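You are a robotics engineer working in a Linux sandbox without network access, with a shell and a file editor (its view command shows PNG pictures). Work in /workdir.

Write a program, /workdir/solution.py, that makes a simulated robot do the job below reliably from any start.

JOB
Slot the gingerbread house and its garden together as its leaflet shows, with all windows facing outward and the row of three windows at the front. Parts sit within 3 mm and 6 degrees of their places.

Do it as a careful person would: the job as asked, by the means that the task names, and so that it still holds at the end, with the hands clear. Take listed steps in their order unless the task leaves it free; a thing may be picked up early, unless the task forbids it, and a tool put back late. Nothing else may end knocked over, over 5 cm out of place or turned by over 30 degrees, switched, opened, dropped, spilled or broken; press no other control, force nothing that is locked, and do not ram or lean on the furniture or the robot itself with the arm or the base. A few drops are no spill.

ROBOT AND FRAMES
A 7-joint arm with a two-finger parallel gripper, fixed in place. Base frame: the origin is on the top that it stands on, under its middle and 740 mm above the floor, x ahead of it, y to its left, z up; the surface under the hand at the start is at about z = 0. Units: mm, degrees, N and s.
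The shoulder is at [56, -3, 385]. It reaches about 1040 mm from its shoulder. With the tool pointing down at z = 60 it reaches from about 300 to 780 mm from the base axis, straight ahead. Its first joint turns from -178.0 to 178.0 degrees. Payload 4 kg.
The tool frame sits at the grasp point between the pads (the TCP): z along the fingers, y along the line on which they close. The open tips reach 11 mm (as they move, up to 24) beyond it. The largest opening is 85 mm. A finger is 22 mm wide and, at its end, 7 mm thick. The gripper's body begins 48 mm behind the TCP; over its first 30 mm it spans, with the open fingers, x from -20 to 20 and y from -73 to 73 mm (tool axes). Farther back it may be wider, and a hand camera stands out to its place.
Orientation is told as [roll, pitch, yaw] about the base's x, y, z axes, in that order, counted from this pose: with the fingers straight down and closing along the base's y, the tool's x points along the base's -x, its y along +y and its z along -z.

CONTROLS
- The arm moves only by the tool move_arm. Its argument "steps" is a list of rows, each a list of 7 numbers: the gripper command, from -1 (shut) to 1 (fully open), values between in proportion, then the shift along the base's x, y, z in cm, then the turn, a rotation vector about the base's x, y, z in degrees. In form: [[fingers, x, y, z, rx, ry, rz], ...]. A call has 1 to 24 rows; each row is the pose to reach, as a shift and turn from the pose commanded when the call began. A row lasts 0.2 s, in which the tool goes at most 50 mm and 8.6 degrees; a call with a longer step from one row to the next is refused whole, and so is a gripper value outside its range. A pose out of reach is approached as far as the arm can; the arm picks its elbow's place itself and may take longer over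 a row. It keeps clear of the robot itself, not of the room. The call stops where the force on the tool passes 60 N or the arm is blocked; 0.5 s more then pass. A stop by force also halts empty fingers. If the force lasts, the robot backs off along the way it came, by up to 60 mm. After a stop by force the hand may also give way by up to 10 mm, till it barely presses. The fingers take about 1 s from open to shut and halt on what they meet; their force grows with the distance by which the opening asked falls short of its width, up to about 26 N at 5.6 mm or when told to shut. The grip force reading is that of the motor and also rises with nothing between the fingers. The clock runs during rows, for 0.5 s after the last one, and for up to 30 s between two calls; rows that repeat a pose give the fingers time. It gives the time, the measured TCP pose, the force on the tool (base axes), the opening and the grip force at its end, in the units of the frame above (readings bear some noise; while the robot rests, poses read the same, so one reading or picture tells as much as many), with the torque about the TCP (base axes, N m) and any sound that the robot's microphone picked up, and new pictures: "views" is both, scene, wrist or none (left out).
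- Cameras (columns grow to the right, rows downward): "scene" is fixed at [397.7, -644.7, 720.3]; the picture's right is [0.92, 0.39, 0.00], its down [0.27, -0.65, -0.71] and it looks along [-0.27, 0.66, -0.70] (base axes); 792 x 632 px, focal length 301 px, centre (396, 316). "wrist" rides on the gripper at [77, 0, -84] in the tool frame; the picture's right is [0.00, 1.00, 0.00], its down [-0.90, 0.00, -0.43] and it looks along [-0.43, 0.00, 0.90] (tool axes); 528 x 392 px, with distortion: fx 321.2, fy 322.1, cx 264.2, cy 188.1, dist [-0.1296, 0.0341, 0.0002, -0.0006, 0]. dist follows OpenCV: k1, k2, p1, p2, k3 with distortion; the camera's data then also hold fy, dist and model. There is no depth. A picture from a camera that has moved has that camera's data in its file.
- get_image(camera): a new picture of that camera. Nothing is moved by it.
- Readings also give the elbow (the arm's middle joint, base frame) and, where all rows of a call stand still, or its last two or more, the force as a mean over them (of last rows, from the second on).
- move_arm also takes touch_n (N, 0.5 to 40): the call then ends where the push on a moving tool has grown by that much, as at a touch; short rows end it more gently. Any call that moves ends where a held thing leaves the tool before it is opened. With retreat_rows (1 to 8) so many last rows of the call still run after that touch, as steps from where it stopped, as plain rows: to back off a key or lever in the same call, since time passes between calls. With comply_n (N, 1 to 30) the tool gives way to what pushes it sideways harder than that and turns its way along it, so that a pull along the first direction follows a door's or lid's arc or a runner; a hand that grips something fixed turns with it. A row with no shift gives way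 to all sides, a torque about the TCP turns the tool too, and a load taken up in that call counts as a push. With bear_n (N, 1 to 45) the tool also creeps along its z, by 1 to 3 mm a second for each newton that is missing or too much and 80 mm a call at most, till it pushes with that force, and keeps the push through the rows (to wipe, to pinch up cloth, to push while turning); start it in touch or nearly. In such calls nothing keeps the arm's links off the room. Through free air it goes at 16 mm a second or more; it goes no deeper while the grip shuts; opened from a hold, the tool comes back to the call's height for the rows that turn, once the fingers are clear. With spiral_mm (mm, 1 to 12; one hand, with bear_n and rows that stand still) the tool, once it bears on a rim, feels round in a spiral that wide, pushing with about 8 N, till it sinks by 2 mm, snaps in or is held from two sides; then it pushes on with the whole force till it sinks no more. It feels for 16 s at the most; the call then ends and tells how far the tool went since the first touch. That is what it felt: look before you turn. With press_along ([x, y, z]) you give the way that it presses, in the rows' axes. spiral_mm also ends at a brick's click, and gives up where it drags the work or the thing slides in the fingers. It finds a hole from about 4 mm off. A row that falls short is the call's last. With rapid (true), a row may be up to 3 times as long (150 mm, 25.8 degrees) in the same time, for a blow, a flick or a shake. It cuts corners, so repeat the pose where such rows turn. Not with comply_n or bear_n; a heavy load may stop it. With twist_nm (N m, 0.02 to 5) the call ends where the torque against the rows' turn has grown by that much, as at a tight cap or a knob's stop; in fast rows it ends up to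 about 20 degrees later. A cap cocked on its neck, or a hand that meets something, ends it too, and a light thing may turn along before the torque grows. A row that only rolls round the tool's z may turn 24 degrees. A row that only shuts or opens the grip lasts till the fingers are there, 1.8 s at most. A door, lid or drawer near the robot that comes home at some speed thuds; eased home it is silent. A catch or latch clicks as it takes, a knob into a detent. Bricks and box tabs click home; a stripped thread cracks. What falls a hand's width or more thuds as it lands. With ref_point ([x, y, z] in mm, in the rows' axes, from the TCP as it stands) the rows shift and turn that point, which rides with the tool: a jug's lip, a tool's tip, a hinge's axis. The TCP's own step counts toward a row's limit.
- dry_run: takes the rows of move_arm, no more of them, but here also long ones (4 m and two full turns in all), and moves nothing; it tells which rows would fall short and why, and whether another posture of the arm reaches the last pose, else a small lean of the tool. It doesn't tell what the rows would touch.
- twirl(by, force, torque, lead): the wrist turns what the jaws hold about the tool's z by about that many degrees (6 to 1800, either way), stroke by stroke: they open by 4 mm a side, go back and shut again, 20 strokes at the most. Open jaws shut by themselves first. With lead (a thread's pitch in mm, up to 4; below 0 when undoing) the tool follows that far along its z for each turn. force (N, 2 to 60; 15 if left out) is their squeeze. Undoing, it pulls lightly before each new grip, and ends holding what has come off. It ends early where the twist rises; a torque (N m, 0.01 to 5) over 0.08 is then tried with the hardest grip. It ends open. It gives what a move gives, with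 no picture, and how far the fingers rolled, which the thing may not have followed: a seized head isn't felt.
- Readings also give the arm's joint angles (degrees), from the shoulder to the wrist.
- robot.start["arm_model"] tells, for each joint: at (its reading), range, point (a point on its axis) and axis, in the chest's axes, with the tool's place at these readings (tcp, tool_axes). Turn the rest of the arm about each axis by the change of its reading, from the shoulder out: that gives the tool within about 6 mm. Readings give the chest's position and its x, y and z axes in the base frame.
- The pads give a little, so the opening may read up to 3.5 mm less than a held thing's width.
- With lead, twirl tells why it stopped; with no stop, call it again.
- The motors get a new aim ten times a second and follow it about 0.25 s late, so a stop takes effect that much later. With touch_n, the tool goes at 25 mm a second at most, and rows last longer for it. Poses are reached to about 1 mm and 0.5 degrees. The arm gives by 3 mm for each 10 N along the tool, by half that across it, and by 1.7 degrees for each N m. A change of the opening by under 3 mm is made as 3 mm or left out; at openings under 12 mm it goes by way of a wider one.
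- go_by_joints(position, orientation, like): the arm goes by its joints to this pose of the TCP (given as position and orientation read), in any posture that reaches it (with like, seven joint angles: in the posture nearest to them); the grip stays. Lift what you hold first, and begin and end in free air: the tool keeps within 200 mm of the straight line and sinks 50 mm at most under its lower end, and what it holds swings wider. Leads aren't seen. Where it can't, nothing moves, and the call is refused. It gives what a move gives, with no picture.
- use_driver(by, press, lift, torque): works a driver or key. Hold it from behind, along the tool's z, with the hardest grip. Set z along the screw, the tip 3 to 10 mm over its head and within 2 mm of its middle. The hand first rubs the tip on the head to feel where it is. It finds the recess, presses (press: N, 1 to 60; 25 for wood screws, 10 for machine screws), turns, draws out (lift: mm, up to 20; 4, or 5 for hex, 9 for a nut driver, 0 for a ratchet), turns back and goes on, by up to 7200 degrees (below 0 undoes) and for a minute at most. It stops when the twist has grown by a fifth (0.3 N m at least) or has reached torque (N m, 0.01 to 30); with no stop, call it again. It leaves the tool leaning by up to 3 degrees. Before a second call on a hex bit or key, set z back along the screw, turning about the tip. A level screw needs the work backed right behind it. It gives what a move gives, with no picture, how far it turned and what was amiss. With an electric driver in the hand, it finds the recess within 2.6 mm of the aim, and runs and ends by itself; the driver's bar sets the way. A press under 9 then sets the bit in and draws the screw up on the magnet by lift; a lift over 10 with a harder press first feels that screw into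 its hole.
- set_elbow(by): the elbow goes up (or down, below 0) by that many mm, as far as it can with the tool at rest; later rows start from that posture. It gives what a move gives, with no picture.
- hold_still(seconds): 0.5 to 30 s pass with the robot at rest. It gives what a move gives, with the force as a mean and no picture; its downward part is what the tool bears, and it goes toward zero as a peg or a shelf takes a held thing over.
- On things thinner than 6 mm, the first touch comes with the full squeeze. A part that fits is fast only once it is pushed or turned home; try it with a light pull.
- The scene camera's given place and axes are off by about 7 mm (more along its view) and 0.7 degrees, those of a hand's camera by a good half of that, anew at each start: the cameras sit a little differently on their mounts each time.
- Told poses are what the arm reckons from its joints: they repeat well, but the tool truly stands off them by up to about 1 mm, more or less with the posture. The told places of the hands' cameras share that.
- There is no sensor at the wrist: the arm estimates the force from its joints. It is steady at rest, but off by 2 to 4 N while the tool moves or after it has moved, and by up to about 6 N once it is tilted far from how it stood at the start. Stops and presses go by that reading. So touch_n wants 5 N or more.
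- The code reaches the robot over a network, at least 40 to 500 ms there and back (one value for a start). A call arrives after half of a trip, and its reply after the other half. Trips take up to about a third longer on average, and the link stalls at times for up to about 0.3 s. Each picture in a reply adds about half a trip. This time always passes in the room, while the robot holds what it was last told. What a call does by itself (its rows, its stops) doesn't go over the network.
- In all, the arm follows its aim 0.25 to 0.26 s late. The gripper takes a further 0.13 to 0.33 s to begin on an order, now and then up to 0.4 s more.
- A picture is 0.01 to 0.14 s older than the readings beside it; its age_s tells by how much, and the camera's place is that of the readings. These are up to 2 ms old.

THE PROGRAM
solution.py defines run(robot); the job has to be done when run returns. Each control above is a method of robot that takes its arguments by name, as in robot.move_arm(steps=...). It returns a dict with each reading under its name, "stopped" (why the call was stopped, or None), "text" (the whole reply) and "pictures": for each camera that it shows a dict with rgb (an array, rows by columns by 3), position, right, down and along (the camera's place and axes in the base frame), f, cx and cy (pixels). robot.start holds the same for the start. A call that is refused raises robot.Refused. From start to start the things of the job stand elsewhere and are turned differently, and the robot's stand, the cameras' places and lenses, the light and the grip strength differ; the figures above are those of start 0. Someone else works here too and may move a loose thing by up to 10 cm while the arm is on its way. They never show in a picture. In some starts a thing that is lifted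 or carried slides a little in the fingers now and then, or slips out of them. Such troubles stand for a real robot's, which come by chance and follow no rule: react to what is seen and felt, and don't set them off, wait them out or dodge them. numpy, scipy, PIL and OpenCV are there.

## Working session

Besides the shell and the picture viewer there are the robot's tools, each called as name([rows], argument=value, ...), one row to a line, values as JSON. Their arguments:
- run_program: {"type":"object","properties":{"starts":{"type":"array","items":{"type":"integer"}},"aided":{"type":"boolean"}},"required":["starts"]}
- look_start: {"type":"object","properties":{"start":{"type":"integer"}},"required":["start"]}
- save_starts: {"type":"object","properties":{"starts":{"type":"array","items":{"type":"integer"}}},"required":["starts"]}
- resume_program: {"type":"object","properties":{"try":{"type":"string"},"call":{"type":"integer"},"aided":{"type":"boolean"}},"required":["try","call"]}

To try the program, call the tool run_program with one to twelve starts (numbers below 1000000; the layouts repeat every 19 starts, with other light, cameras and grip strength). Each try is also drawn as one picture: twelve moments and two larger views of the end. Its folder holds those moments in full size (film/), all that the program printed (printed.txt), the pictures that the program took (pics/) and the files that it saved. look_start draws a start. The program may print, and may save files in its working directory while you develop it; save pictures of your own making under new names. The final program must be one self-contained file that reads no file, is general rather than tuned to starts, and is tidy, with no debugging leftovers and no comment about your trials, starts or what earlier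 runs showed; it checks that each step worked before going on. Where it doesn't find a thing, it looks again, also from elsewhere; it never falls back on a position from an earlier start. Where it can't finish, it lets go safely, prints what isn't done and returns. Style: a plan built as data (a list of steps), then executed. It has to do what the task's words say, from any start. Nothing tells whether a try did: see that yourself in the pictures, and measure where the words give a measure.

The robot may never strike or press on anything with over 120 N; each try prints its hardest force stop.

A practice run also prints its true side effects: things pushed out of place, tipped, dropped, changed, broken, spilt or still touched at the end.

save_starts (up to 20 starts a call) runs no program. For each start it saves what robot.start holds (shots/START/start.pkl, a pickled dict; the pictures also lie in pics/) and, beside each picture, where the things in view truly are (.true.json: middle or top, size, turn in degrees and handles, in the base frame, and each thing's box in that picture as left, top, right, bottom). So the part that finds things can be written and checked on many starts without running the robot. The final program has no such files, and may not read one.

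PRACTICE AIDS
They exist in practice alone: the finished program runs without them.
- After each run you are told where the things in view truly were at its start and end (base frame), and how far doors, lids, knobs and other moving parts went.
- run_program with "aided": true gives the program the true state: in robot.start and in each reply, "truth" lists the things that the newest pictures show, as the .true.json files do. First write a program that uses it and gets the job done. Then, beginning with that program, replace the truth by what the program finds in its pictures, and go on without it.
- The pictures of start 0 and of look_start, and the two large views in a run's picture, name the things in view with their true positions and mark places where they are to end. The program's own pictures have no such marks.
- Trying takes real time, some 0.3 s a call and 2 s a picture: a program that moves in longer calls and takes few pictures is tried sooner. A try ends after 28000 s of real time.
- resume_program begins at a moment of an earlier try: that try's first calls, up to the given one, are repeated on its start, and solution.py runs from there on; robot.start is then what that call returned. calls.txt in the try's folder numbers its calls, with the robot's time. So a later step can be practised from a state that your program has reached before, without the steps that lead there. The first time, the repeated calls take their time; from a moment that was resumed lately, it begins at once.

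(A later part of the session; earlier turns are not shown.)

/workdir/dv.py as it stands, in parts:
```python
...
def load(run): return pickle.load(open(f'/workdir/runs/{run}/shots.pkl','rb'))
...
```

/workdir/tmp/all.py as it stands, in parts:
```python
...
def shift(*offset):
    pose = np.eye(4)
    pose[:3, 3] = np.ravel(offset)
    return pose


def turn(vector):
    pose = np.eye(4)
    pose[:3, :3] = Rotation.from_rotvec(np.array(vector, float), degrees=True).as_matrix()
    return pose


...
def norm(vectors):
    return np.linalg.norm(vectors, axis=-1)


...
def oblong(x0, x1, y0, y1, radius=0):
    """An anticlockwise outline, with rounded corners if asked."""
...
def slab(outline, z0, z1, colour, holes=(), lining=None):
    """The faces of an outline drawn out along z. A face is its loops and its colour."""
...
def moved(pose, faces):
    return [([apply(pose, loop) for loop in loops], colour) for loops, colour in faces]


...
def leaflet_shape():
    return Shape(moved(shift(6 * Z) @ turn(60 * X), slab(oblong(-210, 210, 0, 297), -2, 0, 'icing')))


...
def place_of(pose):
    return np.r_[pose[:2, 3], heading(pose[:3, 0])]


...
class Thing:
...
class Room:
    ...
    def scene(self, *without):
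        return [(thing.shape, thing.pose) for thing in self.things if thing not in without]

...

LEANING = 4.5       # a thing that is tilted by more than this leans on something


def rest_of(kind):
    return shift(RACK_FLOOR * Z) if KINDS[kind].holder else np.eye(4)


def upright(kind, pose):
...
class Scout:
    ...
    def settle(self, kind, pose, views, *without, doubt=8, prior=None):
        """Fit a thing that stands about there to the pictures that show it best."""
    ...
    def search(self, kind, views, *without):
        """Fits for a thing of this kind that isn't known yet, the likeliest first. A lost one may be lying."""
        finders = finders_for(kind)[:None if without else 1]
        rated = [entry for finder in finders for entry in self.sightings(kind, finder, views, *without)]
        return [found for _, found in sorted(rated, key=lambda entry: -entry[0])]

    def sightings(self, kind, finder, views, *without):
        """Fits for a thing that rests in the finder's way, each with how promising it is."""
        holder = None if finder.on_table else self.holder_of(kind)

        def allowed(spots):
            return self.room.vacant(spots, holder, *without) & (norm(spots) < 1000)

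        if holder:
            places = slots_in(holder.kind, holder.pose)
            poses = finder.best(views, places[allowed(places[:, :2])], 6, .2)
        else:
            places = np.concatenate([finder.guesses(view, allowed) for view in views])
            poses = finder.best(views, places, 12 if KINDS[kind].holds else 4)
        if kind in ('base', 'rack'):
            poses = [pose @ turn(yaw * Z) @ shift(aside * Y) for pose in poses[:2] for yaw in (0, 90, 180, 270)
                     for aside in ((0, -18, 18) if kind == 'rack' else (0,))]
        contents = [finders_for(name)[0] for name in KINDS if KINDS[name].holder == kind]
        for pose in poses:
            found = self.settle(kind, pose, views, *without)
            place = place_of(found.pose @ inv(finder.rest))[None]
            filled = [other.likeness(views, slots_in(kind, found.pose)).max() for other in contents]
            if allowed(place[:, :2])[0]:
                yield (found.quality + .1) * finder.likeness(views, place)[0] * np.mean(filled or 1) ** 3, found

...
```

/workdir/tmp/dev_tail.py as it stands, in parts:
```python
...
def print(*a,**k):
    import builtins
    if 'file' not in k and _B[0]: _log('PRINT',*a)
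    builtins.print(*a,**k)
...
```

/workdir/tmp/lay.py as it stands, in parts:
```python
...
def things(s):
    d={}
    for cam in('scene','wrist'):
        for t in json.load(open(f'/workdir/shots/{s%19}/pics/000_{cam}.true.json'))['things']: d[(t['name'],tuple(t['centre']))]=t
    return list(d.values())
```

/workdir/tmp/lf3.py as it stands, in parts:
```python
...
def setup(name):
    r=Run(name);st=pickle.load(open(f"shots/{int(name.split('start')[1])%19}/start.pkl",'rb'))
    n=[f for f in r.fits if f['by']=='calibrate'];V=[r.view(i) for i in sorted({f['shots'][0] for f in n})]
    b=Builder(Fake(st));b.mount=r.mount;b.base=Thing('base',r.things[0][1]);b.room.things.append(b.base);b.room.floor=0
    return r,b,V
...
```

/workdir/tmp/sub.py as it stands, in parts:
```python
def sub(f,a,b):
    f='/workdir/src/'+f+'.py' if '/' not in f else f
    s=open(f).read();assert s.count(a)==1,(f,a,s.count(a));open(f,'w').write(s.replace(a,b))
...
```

```bash
cd /workdir && cat tmp/dev_tail.py dv.py tmp/ev.py tmp/lf3.py tmp/probe.py tmp/sub.py
```

```text
# ---- development wrapper
import pickle as _p, time as _t, sys as _s, traceback as _tb
np.set_printoptions(precision=2,suppress=True,linewidth=200)
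_FITS=[];_NAME={id(s):k for k,s in SHAPES.items()};_B=[None]
class Rec:
    def __init__(s,r): s.r=r;s.start=r.start;s.Refused=r.Refused;s.shots=[];s.log=[]
    def __getattr__(s,n):
        def f(**k):
            try: o=getattr(s.r,n)(**k)
            except s.r.Refused as e: _log('  refused',n,str(e)[:80]);raise
            if 'wrist' in (o.get('pictures') or {}): o['shot']=len(s.shots);s.shots.append(o)
            if o.get('stopped'): _log('  STOP',n,o['stopped'][:90],o['wrist_force'],o['width'],o['grasp_force'])
            s.log.append((n,k,{a:b for a,b in o.items() if a not in('pictures','truth')}))
            return o
        return f
_LOG=open('dev.txt','w',buffering=1)
def _log(*a):
    r=_B[0].arm.robot if _B[0] else None
    print(f"[{len(r.log)}|{len(r.shots)-1}|{_B[0].arm.reply['time_s']:.0f}]" if r else '',*a,file=_LOG)
_vi=View.__init__
def _vinit(s,reply,mount): _vi(s,reply,mount);s.shot=reply.get('shot',-1)
View.__init__=_vinit
_fit=fit
def fit(views,shape,start,spread,others=(),spans=(8,3),prior=None,**kw):
    f=_fit(views,shape,start,spread,others,spans,prior,**kw)
    fr=_s._getframe(1)
    while fr.f_code.co_name.startswith('<') or fr.f_code.co_name=='hunt': fr=fr.f_back
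    _FITS.append(dict(by=fr.f_code.co_name,shots=[v.shot for v in views],kind=_NAME[id(shape)],start=start,spread=spread,others=[(_NAME[id(a)],b) for a,b in others],riders=[(_NAME[id(a)],b) for a,b in kw.get('riders',())],play=kw.get('play'),spans=spans,prior=prior,pose=f.pose,q=f.quality,e=f.edges,c=f.colours,n=f.count,cov=f.spread))
    return f
def _wrap(cls,name,after):
    old=getattr(cls,name)
    def new(s,*a,**k):
        n=len(_FITS);t=_t.process_time()
        try: o=old(s,*a,**k)
        except Trouble as e: _log(' !',name,e,[(f['kind'],round(f['q'],2)) for f in _FITS[n:][-5:]]);raise
        after(s,a,o,_FITS[n:],_t.process_time()-t);return o
    setattr(cls,name,new)
_q=lambda F:' '.join(f"{f['kind'][:5]}{f['q']:.2f}/{f['n']}" for f in F)
_wrap(Scout,'calibrate',lambda s,a,o,F,t:_log('calib',six_of(inv(told_mount(s.arm.robot.start))@s.mount),place_of(s.base.pose),sum(f['q']>.5 and f['n']>200 for f in F[len(F)//2:])))
_wrap(Scout,'search',lambda s,a,o,F,t:_log('search',a[0],' '.join(f'{f.quality:.2f}{place_of(f.pose).round().astype(int).tolist()}'.replace(' ','') for f in o[:3]),f'{t:.1f}s'))
_wrap(Scout,'track',lambda s,a,o,F,t:_log('  track',_q(F),six_of(inv(F[0]['start'])@F[0]['pose'])))
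_best=lambda F:max(F,key=lambda f:f['q'])
_wrap(Builder,'see_held',lambda s,a,o,F,t:_log('  held',_q(F[:1]),six_of(inv(F[0]['start'])@F[0]['pose']),'F',s.arm.reply['grasp_force'],'h',(inv(s.entry(_ST[0]))@s.held.pose)[2,3].round(1),'Wz',s.arm.reply['wrist_force'][2],*(['SLID' if s.held.pose is not F[0]['pose'] else 'best',round(_best(F[1:])['q'],2),six_of(inv(F[0]['start'])@_best(F[1:])['pose'])] if len(F)>1 else [])))
_wrap(Builder,'squeeze',lambda s,a,o,F,t:_log('  squeeze',round(a[0].width-s.arm.opening,1),s.arm.reply['grasp_force'],s.arm.reply['width'],'tilt',round(angle(s.arm.aim[:3,2],-Z)*np.sign(-s.arm.aim[2,0])),a[0].width))
_wrap(Builder,'see_seat',lambda s,a,o,F,t:_log('  seat',_q(F),'off',six_of(inv(s.entry(a[0]))@s.held.pose) if s.held else '',*(['hosts',six_of(inv(s.base.pose@a[0].seat)@s.seat(a[0]))[[0,1,2,5]]] if a[0].hosts else [])))
_wrap(Builder,'enter',lambda s,a,o,F,t:_log('  ENTER',o))
_wrap(Builder,'see_placed',lambda s,a,o,F,t:_log('  sits',len(F[-1]['shots']),'views',o))
_wrap(Builder,'shunt',lambda s,a,o,F,t:_log('  SHUNTED',place_of(a[1].pose),t))
_wrap(Builder,'put_back',lambda s,a,o,F,t:F and _log('  PUT BACK'))
_wrap(Builder,'check',lambda s,a,o,F,t:_log('PLACED',a[0].name,_q([_best([f for f in F if f['kind']==a[0].kind])]),six_of(inv(s.base.pose@a[0].seat)@s.placed[a[0].name].pose)))
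_wrap(Builder,'choose',lambda s,a,o,F,t:_log('choose',a[0].name,place_of(o.pose),f'{t:.1f}s'))
_ST=[None];_SNAP={};_DROPS=[]
def print(*a,**k):
    import builtins
    if 'file' not in k and _B[0]: _log('PRINT',*a)
    builtins.print(*a,**k)
_tc=trim_contrast
def trim_contrast(*a):
    c=_tc(*a);_log('  trim',round(c,2));return c
_init=Builder.__init__
def _binit(s,r): _init(s,r);_B[0]=s
Builder.__init__=_binit
_as=Builder.assemble
def _asm(s,step):
    if not set(step.hosts)<=set(s.placed): return
    _ST[0]=step;T=s.room.things;ix=lambda t:T.index(t) if t in T else None
    _SNAP[step.name]=dict(call=len(s.arm.robot.log),mount=s.mount.copy(),things=[(t.kind,t.pose.copy(),ix(t.holder)) for t in T],placed={k:ix(t) for k,t in s.placed.items()},origins={ix(k):(o.pose.copy(),ix(o.holder)) for k,o in s.origins.items()},aim=s.arm.aim.copy(),opening=s.arm.opening)
    try: _as(s,step)
    except Missing as e:
        if _DROPS: print("SKIP",step.name,e);[(s.room.things.remove(t),s.origins.pop(t,0)) for t in s.room.things[:] if t.lost]
        else: raise
    except Trouble as e: print('SKIP',step.name,e)
Builder.assemble=_asm
_run=run
def run(robot):
    r=Rec(robot);t=_t.time()
    try: _run(r)
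    except Exception: print(_tb.format_exc()[-300:])
    b=_B[0];print('placed',len(b.placed),'calls',len(r.log),'pics',len(r.shots),'sim',b.arm.reply['time_s'],'real',round(_t.time()-t),'cpu',round(_t.process_time()))
    _p.dump(r.shots,open('shots.pkl','wb'));_p.dump(r.log,open('log.pkl','wb'))
    _p.dump(dict(mount=b.mount,snap=_SNAP,fits=_FITS,things=[(t.kind,t.pose) for t in b.room.things],placed={k:t.pose for k,t in b.placed.items()}),open('fits.pkl','wb'))

def _resume(blob,names=None):
    import base64
    d=_p.loads(base64.b64decode(blob));A=np.array
    def init(s,r):
        now=r.start;r.start=d['start'];_init(s,r);_B[0]=s;r.start=s.arm.reply=now
    def survey(s):
        s.mount=A(d['mount']);T=s.room.things=[Thing(k,A(p)) for k,p,h in d['things']];g=lambda i:None if i is None else T[i]
        for t,(k,p,h) in zip(T,d['things']): t.holder=g(h)
        s.base=T[0];s.room.floor=0;s.placed={k:T[i] for k,i in d['placed'].items()};s.origins={T[i]:Thing(T[i].kind,A(p),g(h)) for i,(p,h) in d['origins'].items()}
        s.arm.aim=A(d['aim']);s.arm.opening=d['opening'];PLAN[:]=[st for st in PLAN if st.name not in s.placed and (names is None or st.name in names)]
    Builder.__init__=init;Builder.survey=survey


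def _drop(plan):
    """plan: step name -> (dx, dy, height, lean): let go of the part above its origin (or a table spot), leaning"""
    old=Builder.insert;_DROPS.append(1)
    def insert(s,step):
        if step.name in plan:
            x,y,h,lean,yaw=plan.pop(step.name);o=s.origins[s.held].pose
            base=shift(x,y,h)@turn(yaw*Z) if norm((x,y))>200 else shift(x,y,h)@o@turn(yaw*Z)
            tool=next(t for l in (lean,lean*.7,lean*.4,0) for sg in (1,-1) for k in range(0,360,45) for t in [base@turn(k*Z)@turn(sg*l*s.hold.across)@s.grasp] if s.arm.linkage.strain(t)<4 and s.room.gaps([t],40,10,s.held,s.grasp).min()>=10)
            s.travel(tool);w=s.arm.opening;s.arm.follow([],hold=5,opening=w+15);s.arm.follow([],hold=5,opening=w);_log('DROPPED',tool[:3,3]);s.check_grip()
        old(s,step)
    Builder.insert=insert
import sys,pickle,numpy as np,time,json,os
np.set_printoptions(precision=2,suppress=True,linewidth=160)
import glob
open('/workdir/tmp/all_dv.py','w').write(''.join(open(f'/workdir/src/{n}.py').read() for n in 'a_frames b_shapes c_vision c_search d_parts e_arm f_room g_scout h_builder'.split()))
exec(compile(open('/workdir/tmp/all_dv.py').read(),'/workdir/tmp/all_dv.py','exec'))
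def load(run): return pickle.load(open(f'/workdir/runs/{run}/shots.pkl','rb'))
def P(x,y,z,yaw): return shift(x,y,z)@turn(yaw*Z)
def show(T): return np.r_[T[:3,3],Rotation.from_matrix(T[:3,:3]).as_euler('xyz',degrees=True)]
def draw(view,items,others=(),sc=3,crop=True,size=None):
    im=cv2.resize(((view.rgb/255)**.8*255).astype('u1'),None,fx=sc,fy=sc,interpolation=cv2.INTER_CUBIC);allp=[]
    for shape,pose in items:
        d=due_edges(view,shape,pose,list(others)+[i for i in items if i[1] is not pose])
        if not d: continue
        off,w=find_edges(view,*d[1:5],3);ok=(w*(abs(off)<1.2)).max(1)>.2
        for p,k in zip(d[1],ok): cv2.circle(im,tuple(np.round(((p+.5)*sc-.5)*8).astype(int)),10,(0,255,0) if k else (255,0,255),-1,cv2.LINE_AA,3)
        allp+=list(d[1])
    if crop and allp:
        a=np.array(allp);c=(a.min(0)+a.max(0))/2;h=(a.max(0)-a.min(0)).max()/2+12
        im=cv2.getRectSubPix(im,(int(2*h*sc),)*2,tuple(c*sc))
    if size: im=cv2.resize(im,(size,size) if crop else (size,int(size*392/528)),interpolation=cv2.INTER_AREA if im.shape[1]>size else cv2.INTER_CUBIC)
    return im[::-1,::-1]
def sheet(ims,out,cols=3):
    h=max(i.shape[0] for i in ims);w=max(i.shape[1] for i in ims);o=np.zeros((h*((len(ims)+cols-1)//cols),w*cols,3),'u1')
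    for k,i in enumerate(ims): o[k//cols*h:k//cols*h+i.shape[0],k%cols*w:k%cols*w+i.shape[1]]=i
    cv2.imwrite(out,o[...,::-1])
class Run:
    def __init__(s,name):
        s.name=name;s.S=load(name);d=pickle.load(open(f'/workdir/runs/{name}/fits.pkl','rb'));s.__dict__.update(d);s._v={}
    def view(s,i):
        if i not in s._v: s._v[i]=View(s.S[i],s.mount)
        return s._v[i]
    def sel(s,by=None,kind=None,shot=None,single=False):
        return [f for f in s.fits if (by is None or f['by']==by) and (kind is None or f['kind']==kind) and (shot is None or shot in f['shots']) and (not single or len(f['shots'])==1)]
    def others(s,f): return [(SHAPES[k],p) for k,p in f['others']]
    def refit(s,f,**k):
        a=dict(views=[s.view(i) for i in f['shots']],shape=SHAPES[f['kind']],start=f['start'],spread=f['spread'],others=s.others(f),spans=f['spans'],prior=f['prior'],play=f.get('play'),riders=[(SHAPES[n],p) for n,p in f.get('riders',())]);a.update(k);return fit(**a)
    def draw(s,f,i=0,size=300,pose=None,crop=True,sc=4):
        im=draw(s.view(f['shots'][i]),[(SHAPES[f['kind']],f['pose'] if pose is None else pose)],s.others(f),sc=sc,size=size,crop=crop).copy()
        cv2.putText(im,f"{s.name[-3:]}#{f['shots'][i]} e{f['e']:.2f} c{f['c']:.2f}",(2,14),0,.5,(255,255,0),1,cv2.LINE_AA);return im
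def crop(R,f,i=0,pose=None,sc=4,pad=14,w=None):
    v=R.view(f['shots'][i]);S=SHAPES[f['kind']];pose=f['pose'] if pose is None else pose
    im=draw(v,[(S,pose)],R.others(f),sc=sc,crop=False)[::-1,::-1]
    p=v.project(apply(pose,S.point));p=p[v.shows(p)] if v.shows(p).any() else p
    lo=np.maximum(p.min(0)-pad,0);hi=np.minimum(p.max(0)+pad,v.size)
    if w: c=(lo[0]+hi[0])/2;lo[0]=max(0,c-w/2);hi[0]=min(v.size[0],c+w/2)
    im=im[int(lo[1]*sc):int(hi[1]*sc),int(lo[0]*sc):int(hi[0]*sc)][::-1,::-1].copy()
    cv2.putText(im,f"{R.name[9:]}#{f['shots'][i]} {f['q']:.2f}",(2,14),0,.5,(255,255,0),1,cv2.LINE_AA);return im
def true_of(R,shot,name,near):
    c=[t for t in R.S[shot].get('truth',[]) if name in t['name']]
    return min(c,key=lambda t:norm(np.array(t['centre'])-near)) if c else None
def raw(R,sh,x0,x1,y0,y1,sc=4,grid=10):
    im=R.S[sh]['pictures']['wrist']['rgb'][y0:y1,x0:x1,:3]
    im=cv2.resize(((im/255)**.75*255).astype('u1'),None,fx=sc,fy=sc,interpolation=cv2.INTER_NEAREST if sc>4 else cv2.INTER_CUBIC)[::-1,::-1].copy()
    if grid:
        for x in range(0,im.shape[1],grid*sc): im[::6,x]=(0,255,255)
    cv2.putText(im,f"{R.name[9:]}#{sh}",(2,14),0,.5,(255,255,0),1,cv2.LINE_AA);return im
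def whole(R,sh,sc=2,box=None):
    F=[f for f in R.fits if f['shots']==[sh]];last={}
    for f in F:
        key=(f['kind'],tuple(np.round(f['pose'][:3,3]/25)))
        if f['by']=='fit_held':
            key=f['kind']
            if key in last and last[key]['spans']==(2,2): continue
        last[key]=f
    v=R.view(sh);im=cv2.resize(((v.rgb/255)**.8*255).astype('u1'),None,fx=sc,fy=sc,interpolation=cv2.INTER_CUBIC)
    for f in last.values():
        d=due_edges(v,SHAPES[f['kind']],f['pose'],R.others(f))
        if not d: continue
        off,w=find_edges(v,*d[1:5],3);ok=(w*(abs(off)<1.2)).max(1)>.2
        for p,k in zip(d[1],ok): cv2.circle(im,tuple(np.round(((p+.5)*sc-.5)*8).astype(int)),8,(0,255,0) if k else (255,0,255),-1,cv2.LINE_AA,3)
    im=im[::-1,::-1]
    if box: im=im[int(box[2]*sc):int(box[3]*sc),int(box[0]*sc):int(box[1]*sc)]
    im=im.copy();cv2.putText(im,f"{R.name[9:]}#{sh} "+' '.join(f"{f['kind'][:5]}{f['q']:.2f}" for f in last.values()),(2,14),0,.5,(255,255,0),1,cv2.LINE_AA);return im
exec(open('/workdir/tmp/data.py').read())
class Fake:
    def __init__(s,st): s.start=st
for name in sys.argv[1:]:
    r=Run(name);st=pickle.load(open(f"shots/{int(name.split('start')[1])%19}/start.pkl",'rb'))
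    n=[f for f in r.fits if f['by']=='calibrate'];V=[r.view(i) for i in sorted({f['shots'][0] for f in n})];T=truth(r.S[:len(V)+1])
    b=Builder(Fake(st));b.mount=r.mount;b.base=Thing('base',r.things[0][1]);b.room.things.append(b.base);b.room.floor=0;line=name[4:]+': '
    for kind in ['leaflet']*2+sorted(['rack','strip']+[s.kind for s in PLAN],key=lambda kind: -SHAPES[kind].radius - 1000 * (kind in SLOTS)):
        F=b.search(kind,V)
        if not F: continue
        f=F[0];e=[six_of(inv(p)@f.pose) for k,p in T if k==kind];e=min(e,key=lambda e:norm(e[:2]),default=None)
        L=finders_for(kind)[0].likeness(V,np.array([place_of(x.pose) for x in F]))
        n=sum(s.kind==kind for s in PLAN)+(kind=='leaflet')*2-len(b.room.all(kind))
        bad='' if e is None or (norm(e[:2])<3 and (KINDS[kind].likeness>1 or abs(e[5])<8)) else f' BAD{e[[0,1,5]].round()}'
        alt=[(x.quality,l) for x,l in zip(F,L) if norm((x.pose-f.pose)[:2,3])>SHAPES[kind].radius/3]
        line+=f'{kind[:5]} {f.quality*100:.0f}/{L[0]*100:.0f}'+(f'({alt[0][0]*100:.0f}/{alt[0][1]*100:.0f})' if alt and n<=1 else '')+bad+' '
        b.room.things.append(Thing(kind,f.pose,b.holder_of(kind)))
    rk=b.room.all('rack')[0];print(line,place_of(rk.pose).round(),[round(float((inv(rk.pose)@t.pose)[1,3])) for t in b.room.riders(rk)])
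    line='   plan: '
    for step in PLAN:
        p=b.choose(step);h=b.handling(step,p,p.pose)
        line+=f"{step.kind[:4]} {h.cost:.0f}/"+(f"{angle(h.grasp[:3,2],-Z)*np.sign(-h.grasp[2,0]):.0f} " if h.part else 'NONE ')
        p.pose=b.seat(step);p.holder=b.base;b.placed[step.name]=p
    print(line)
exec(open('/workdir/dv.py').read())
S=SHAPES['leaflet']
class Fake:
    def __init__(s,st): s.start=st
def setup(name):
    r=Run(name);st=pickle.load(open(f"shots/{int(name.split('start')[1])%19}/start.pkl",'rb'))
    n=[f for f in r.fits if f['by']=='calibrate'];V=[r.view(i) for i in sorted({f['shots'][0] for f in n})]
    b=Builder(Fake(st));b.mount=r.mount;b.base=Thing('base',r.things[0][1]);b.room.things.append(b.base);b.room.floor=0
    return r,b,V
if __name__=='__main__':
  for name,p in (('036_start83',P(-250,325,0,97)),('030_start68',P(400,180,0,45)),('030_start71',P(124,475,0,90))):
    r,b,V=setup(name);F=finders_for('leaflet')[0]
    for a in range(-90,91,30):
        f=b.settle('leaflet',p@shift(a*X),V);g=fit(V,S,p@shift(a*X),(8,8,3,4,.3,8),(),(20,10,4,3))
        print(name,a,f'{f.quality:.2f} e{f.edges:.2f} c{f.colours:.2f}',place_of(f.pose),F.likeness(V,place_of(f.pose)[None]),f'| free {g.quality:.2f} e{g.edges:.2f}',show(g.pose))

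def run(robot):
    arm=Arm(robot);L=arm.linkage
    A=arm.pose;B=tool_pose(dict(position=[44.4,291.8,240.7],orientation=[0,-1.8,-132.3]))
    C=tool_pose(dict(position=[-125.3,499.6,241],orientation=[.6,-39.8,-134.5]))
    out=[]
    for k in range(8):
        for goal in (B,A,C,A):
            t=arm.reply['time_s'];ok=arm.swing(goal);r=arm.reply
            out.append(f"{r['time_s']-t:.1f}{'' if ok else '!'}"+('' if abs(r['joint angles'][2])<3 else str(r['joint angles'])))
        out.append(f"w{r['width']}/{r['grasp_force']} |")
    print(*out)
def sub(f,a,b):
    f='/workdir/src/'+f+'.py' if '/' not in f else f
    s=open(f).read();assert s.count(a)==1,(f,a,s.count(a));open(f,'w').write(s.replace(a,b))
def between(f,a,b,new):
    f='/workdir/src/'+f+'.py' if '/' not in f else f
    s=open(f).read();assert s.count(a)==1,(f,a,s.count(a));i=s.index(a);j=s.index(b,i+1);open(f,'w').write(s[:i]+new+s[j:])
```

```bash
cd /workdir && cp -r src tmp/src_ctx13a && cat tmp/lf2.py 2>/dev/null | head -40; python - <<'E'
import pickle
d=pickle.load(open('/workdir/tmp/lf2.pkl','rb'))
print(type(d))
for k in (sorted(d) if isinstance(d,dict) else range(len(d))): print(k,d[k])
E
ls runs | tail -30; df -h /workdir | tail -1
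```

```text
exec(open('/workdir/dv.py').read())
S=SHAPES['leaflet'];out={}
for run in sorted(glob.glob('runs/0*/fits.pkl')):
    name=run.split('/')[1]
    if int(name[:3])<20: continue
    d=pickle.load(open(run,'rb'))
    if not any(f['by']=='calibrate' for f in d['fits']): continue
    out.setdefault(int(name.split('start')[1])%19,[]).append((name,[place_of(p).round().astype(int).tolist() for k,p in d['things'] if k=='leaflet']))
for l in sorted(out):
    print(l,' | '.join(n[:3]+'_'+n[9:]+' '+' '.join(str(p).replace(' ','') for p in sorted(ps)) for n,ps in out[l]))
pickle.dump(out,open('tmp/lf2.pkl','wb'))
<class 'dict'>
0 [('023_start19', [[364, 160, 31], [-266, -477, 45]]), ('026_start57', [[332, 140, 31]])]
1 [('026_start58', [[389, 207, 56]])]
2 [('023_start21', [[416, 187, 55], [-270, -476, 45]]), ('024_start40', [[386, 141, 55]]), ('026_start59', [[388, 142, 55]])]
3 [('024_start41', [[513, -297, 134], [-216, 382, 130]]), ('026_start60', [[-216, 382, 130], [511, -301, 135]])]
4 [('024_start42', [[322, 157, 43], [370, 194, 45]]), ('026_start61', [[314, 151, 45], [-260, -472, 46]]), ('030_start61', [[-265, -476, 46], [356, 193, 43]])]
5 [('023_start24', [[-186, 342, 137], [474, -265, 135]]), ('024_start43', [[-232, 390, 136]]), ('026_start62', [[-231, 389, 136]])]
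6 [('024_start44', [[-200, -409, 45], [398, 198, 43]]), ('030_start63', [[-273, -480, 45], [379, 176, 45]])]
7 [('024_start45', [[460, -249, 136]]), ('026_start64', [[474, -261, 136], [-243, 267, 98]]), ('036_start102', [[-256, 366, 98]]), ('036_start121', [[475, -268, 134]]), ('036_start140', [[-258, 379, 97], [472, -264, 135]]), ('036_start159', [[-241, 245, 97], [479, -261, 135]]), ('036_start178', [[475, -268, 135], [-256, 373, 98]]), ('036_start83', [[475, -269, 135], [-259, 392, 98]])]
8 [('024_start46', [[87, 501, 89], [148, -427, 90]]), ('030_start65', [[147, -529, 90], [88, 500, 89]])]
9 [('024_start47', [[147, -425, 90], [112, 524, 98]]), ('030_start66', [[124, 432, 98], [114, 525, 98]])]
10 [('023_start29', [[158, 502, 87]]), ('024_start48', [[157, 503, 87], [148, -430, 90]]), ('030_start67', [[148, -427, 90], [158, 502, 87]])]
11 [('024_start49', [[-341, -550, 45], [423, 193, 46]]), ('030_start68', [[355, 128, 45]])]
12 [('020_start12', [[148, -425, 90], [84, 457, 89]]), ('023_start31', [[148, -426, 90], [87, 516, 89]]), ('024_start50', [[149, -425, 90], [86, 449, 89]])]
13 [('023_start32', [[397, 200, 40], [-268, -476, 45]]), ('024_start51', [[350, 162, 41]]), ('030_start70', [[398, 201, 40], [-265, -478, 44]])]
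14 [('020_start14', [[125, 475, 90], [151, -493, 90]]), ('026_start52', [[147, -427, 90], [123, 475, 90]]), ('030_start71', [[123, 424, 89], [146, -533, 90]])]
15 [('020_start15', [[383, 196, 49], [-266, -475, 45]]), ('023_start34', [[385, 196, 49], [-265, -478, 45]]), ('026_start53', [[384, 193, 49], [-266, -475, 45]])]
16 [('023_start35', [[396, 236, 50], [-195, -403, 45]]), ('026_start54', [[-196, -405, 45], [395, 236, 50]]), ('030_start54', [[-272, -480, 45], [394, 236, 50]])]
17 [('023_start36', [[96, 520, 95], [157, -322, 87]]), ('026_start55', [[99, 521, 95]]), ('030_start55', [[96, 520, 95], [148, -439, 88]])]
18 [('023_start37', [[-184, 415, 153], [524, -315, 135]]), ('026_start56', [[523, -314, 135]])]
030_start65
030_start66
030_start67
030_start68
030_start69
030_start70
030_start71
031_start71
032_start65
033_start72
033_start73
033_start74
033_start75
033_start76
033_start77
033_start78
033_start79
033_start80
033_start81
033_start83
033_start88
034_start83
035_start83
036_start102
036_start121
036_start140
036_start159
036_start178
036_start83
045_start83
/dev/vda        252G   18G   64G  22% /
```

```bash
cd /workdir && python - <<'E'
exec(open('tmp/sub.py').read())
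sub('b_shapes',"moved(shift(6 * Z) @ turn(60 * X), slab(oblong(-210, 210, 0, 297), -2, 0, 'icing'))","moved(shift(0, -74, 6) @ turn(60 * X), slab(oblong(-210, 210, 0, 297), -2, 0, 'icing'))")
sub('g_scout',"""        if kind in ('base', 'rack'):
            poses = [pose @ turn(yaw * Z) @ shift(aside * Y) for pose in poses[:2] for yaw in (0, 90, 180, 270)
                     for aside in ((0, -18, 18) if kind == 'rack' else (0,))]
""","""        if kind in RIVALS:
            poses = [self.settle(kind, pose, views, *without).pose if kind == 'leaflet' else pose for pose in poses[:2]]
            poses = [pose @ rival for pose in poses for rival in RIVALS[kind]]
""")
sub('g_scout',"""LEANING = 4.5       # a thing that is tilted by more than this leans on something
""","""LEANING = 4.5       # a thing that is tilted by more than this leans on something

# Poses in which a large thing looks much the same, told from its own.
RIVALS = dict(base=[turn(yaw * Z) for yaw in range(0, 360, 90)],
              rack=[turn(yaw * Z) @ shift(aside * Y) for yaw in range(0, 360, 90) for aside in (0, -18, 18)],
              leaflet=[shift(along * X) for along in range(-125, 126, 25)])
""")
E
cat > tmp/lf4.py <<'E'
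exec(open('/workdir/tmp/lf3.py').read().split("if __name__")[0])
d=pickle.load(open('tmp/lf2.pkl','rb'));part=int(sys.argv[1])
for l in sorted(d)[part::2]:
    for name,_ in d[l]:
        r,b,V=setup(name);line=f'{l} {name} ';t=time.time()
        for k in range(2):
            F=b.search('leaflet',V)
            if not F: continue
            f=max(F,key=lambda f:f.quality)
            line+=f"{f.quality:.2f}{place_of(f.pose).round().astype(int).tolist()} "+('' if norm((F[0].pose-f.pose)[:2,3])<5 else f"(first {F[0].quality:.2f}{place_of(F[0].pose).round().astype(int).tolist()}) ")
            if f.quality>.3: b.room.things.append(Thing('leaflet',f.pose))
        print(line,f'{time.time()-t:.0f}s',flush=True)
E
export OMP_NUM_THREADS=1; python tmp/lf4.py 0 > tmp/o0 2>&1 & sleep 3; python tmp/lf4.py 1 > tmp/o1 2>&1; wait; sort -n tmp/o0 tmp/o1
```

```text
0 023_start19 0.86[-398, -499, 45] (first 0.86[325, 224, 31]) 0.86[325, 224, 31]  3s
0 026_start57 0.71[-396, -500, 46] 0.86[326, 223, 31]  3s
1 026_start58 0.89[327, 248, 57] 0.63[-396, -502, 46] (first 0.60[-319, -424, 46])  3s
2 023_start21 0.86[325, 186, 55] 0.79[-321, -423, 45]  3s
2 024_start40 0.83[324, 184, 55] 0.84[-395, -498, 45]  3s
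2 026_start59 0.84[325, 186, 55] 0.81[-395, -498, 45] (first 0.68[-319, -423, 45])  3s
3 024_start41 0.80[-271, 333, 131] 0.78[532, -427, 135] (first 0.72[458, -353, 135])  3s
3 026_start60 0.86[534, -428, 136] (first 0.67[459, -354, 135]) 0.70[-271, 334, 130]  3s
4 024_start42 0.84[316, 255, 43] 0.79[-396, -498, 45]  3s
4 026_start61 0.81[-393, -499, 45] (first 0.71[-325, -428, 45]) 0.83[316, 255, 43]  3s
4 030_start61 0.53[-318, -424, 45] 0.82[315, 255, 43]  3s
5 023_start24 0.85[-285, 337, 136] 0.78[425, -318, 135]  3s
5 024_start43 0.81[-283, 336, 136] 0.53[539, -434, 135]  3s
5 026_start62 0.82[425, -322, 135] (first 0.81[-284, 337, 136]) 0.82[-283, 336, 136]  3s
6 024_start44 0.84[352, 258, 43] 0.72[-249, -354, 45]  3s
6 030_start63 0.82[-397, -500, 45] (first 0.80[-253, -356, 45]) 0.84[353, 258, 43]  3s
7 024_start45 0.81[497, -393, 135] (first 0.79[423, -321, 135]) 0.75[-325, 325, 98]  3s
7 026_start64 0.66[-325, 326, 97] 0.84[498, -395, 135] (first 0.75[423, -321, 135])  3s
7 036_start102 0.79[497, -393, 135] (first 0.63[427, -324, 135]) 0.74[-325, 326, 97]  3s
7 036_start121 0.79[498, -395, 135] 0.78[-325, 326, 97]  3s
7 036_start140 0.70[496, -391, 135] (first 0.55[422, -318, 136]) 0.73[-325, 326, 97]  3s
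7 036_start159 0.82[502, -399, 136] 0.76[-326, 325, 97]  3s
7 036_start178 0.82[497, -393, 135] (first 0.72[422, -321, 135]) 0.75[-324, 326, 98] (first 0.63[-311, 215, 98])  3s
7 036_start83 0.82[497, -396, 135] (first 0.69[422, -321, 135]) 0.67[-326, 326, 97]  3s
8 024_start46 0.86[13, 503, 89] 0.88[74, -427, 90]  3s
8 030_start65 0.87[14, 502, 89] 0.88[71, -426, 90]  3s
9 024_start47 0.86[38, 514, 98] 0.86[72, -424, 90]  3s
9 030_start66 0.84[38, 515, 98] 0.81[72, -426, 90]  3s
10 023_start29 0.86[84, 506, 87] 0.85[72, -428, 90] (first 0.64[72, -530, 90])  3s
10 024_start48 0.88[83, 506, 87] 0.28[-93, -372, -30] (first 0.19[4, -430, -29])  3s
10 030_start67 0.86[84, 506, 87] 0.83[74, -427, 90] (first 0.68[74, -533, 90])  3s
11 024_start49 0.85[337, 215, 45] 0.71[-395, -498, 45]  3s
11 030_start68 0.86[337, 215, 45] 0.72[-320, -425, 45] (first 0.69[-325, -429, 45])  3s
12 020_start12 0.90[72, -425, 90] (first 0.89[11, 517, 89]) 0.89[11, 517, 89]  3s
12 023_start31 0.88[74, -426, 90] (first 0.69[74, -529, 90]) 0.87[11, 517, 89]  3s
12 024_start50 0.85[13, 517, 89] 0.86[75, -425, 90] (first 0.68[74, -527, 90])  3s
13 023_start32 0.89[349, 257, 40] 0.70[-395, -498, 46] (first 0.58[-320, -423, 45])  3s
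13 024_start51 0.85[350, 259, 40] 0.15[-280, -452, 31]  3s
13 030_start70 0.86[350, 258, 40] 0.77[-396, -500, 45] (first 0.72[-320, -423, 45])  3s
14 020_start14 0.62[50, 475, 90] 0.86[73, -533, 90] (first 0.81[73, -427, 90])  3s
14 026_start52 0.86[50, 475, 90] 0.87[73, -634, 90] (first 0.84[73, -427, 90])  3s
14 030_start71 0.75[51, 476, 90] 0.85[74, -634, 90] (first 0.78[73, -431, 90])  3s
15 020_start15 0.77[-394, -497, 45] (first 0.63[-319, -422, 45]) 0.83[327, 244, 49]  3s
15 023_start34 0.88[329, 245, 49] 0.76[-319, -425, 46]  3s
15 026_start53 0.85[328, 244, 49] 0.82[-401, -500, 45] (first 0.74[-319, -423, 45])  3s
16 023_start35 0.83[340, 285, 50] 0.32[-324, -535, 44]  3s
16 026_start54 0.81[338, 284, 50] 0.22[-164, -253, -109] (first 0.13[-196, -322, -106])  3s
16 030_start54 0.64[341, 284, 50] 0.74[-250, -354, 45]  3s
17 023_start36 0.87[72, -425, 90] (first 0.87[23, 514, 95]) 0.87[23, 514, 95]  3s
17 026_start55 0.87[22, 514, 95] 0.83[74, -634, 90] (first 0.81[73, -427, 90])  3s
17 030_start55 0.87[23, 514, 95] 0.81[72, -427, 90] (first 0.69[72, -499, 90])  3s
18 023_start37 0.81[569, -463, 135] (first 0.64[495, -390, 135]) 0.25[305, -391, -135]  3s
18 026_start56 0.86[-298, 387, 152] 0.77[568, -462, 135] (first 0.63[494, -388, 135])  3s
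```

```bash
cd /workdir && python - <<'E'
import cv2,glob,numpy as np
ims=[]
for l in (14,7,0,18):
    f=sorted(glob.glob(f'shots/{l}/pics/*scene.png'))[0];ims.append(cv2.imread(f))
cv2.imwrite('tmp/sh.png',np.vstack([np.hstack(ims[:2]),np.hstack(ims[2:])]))
E
```

```text
(no output)
```

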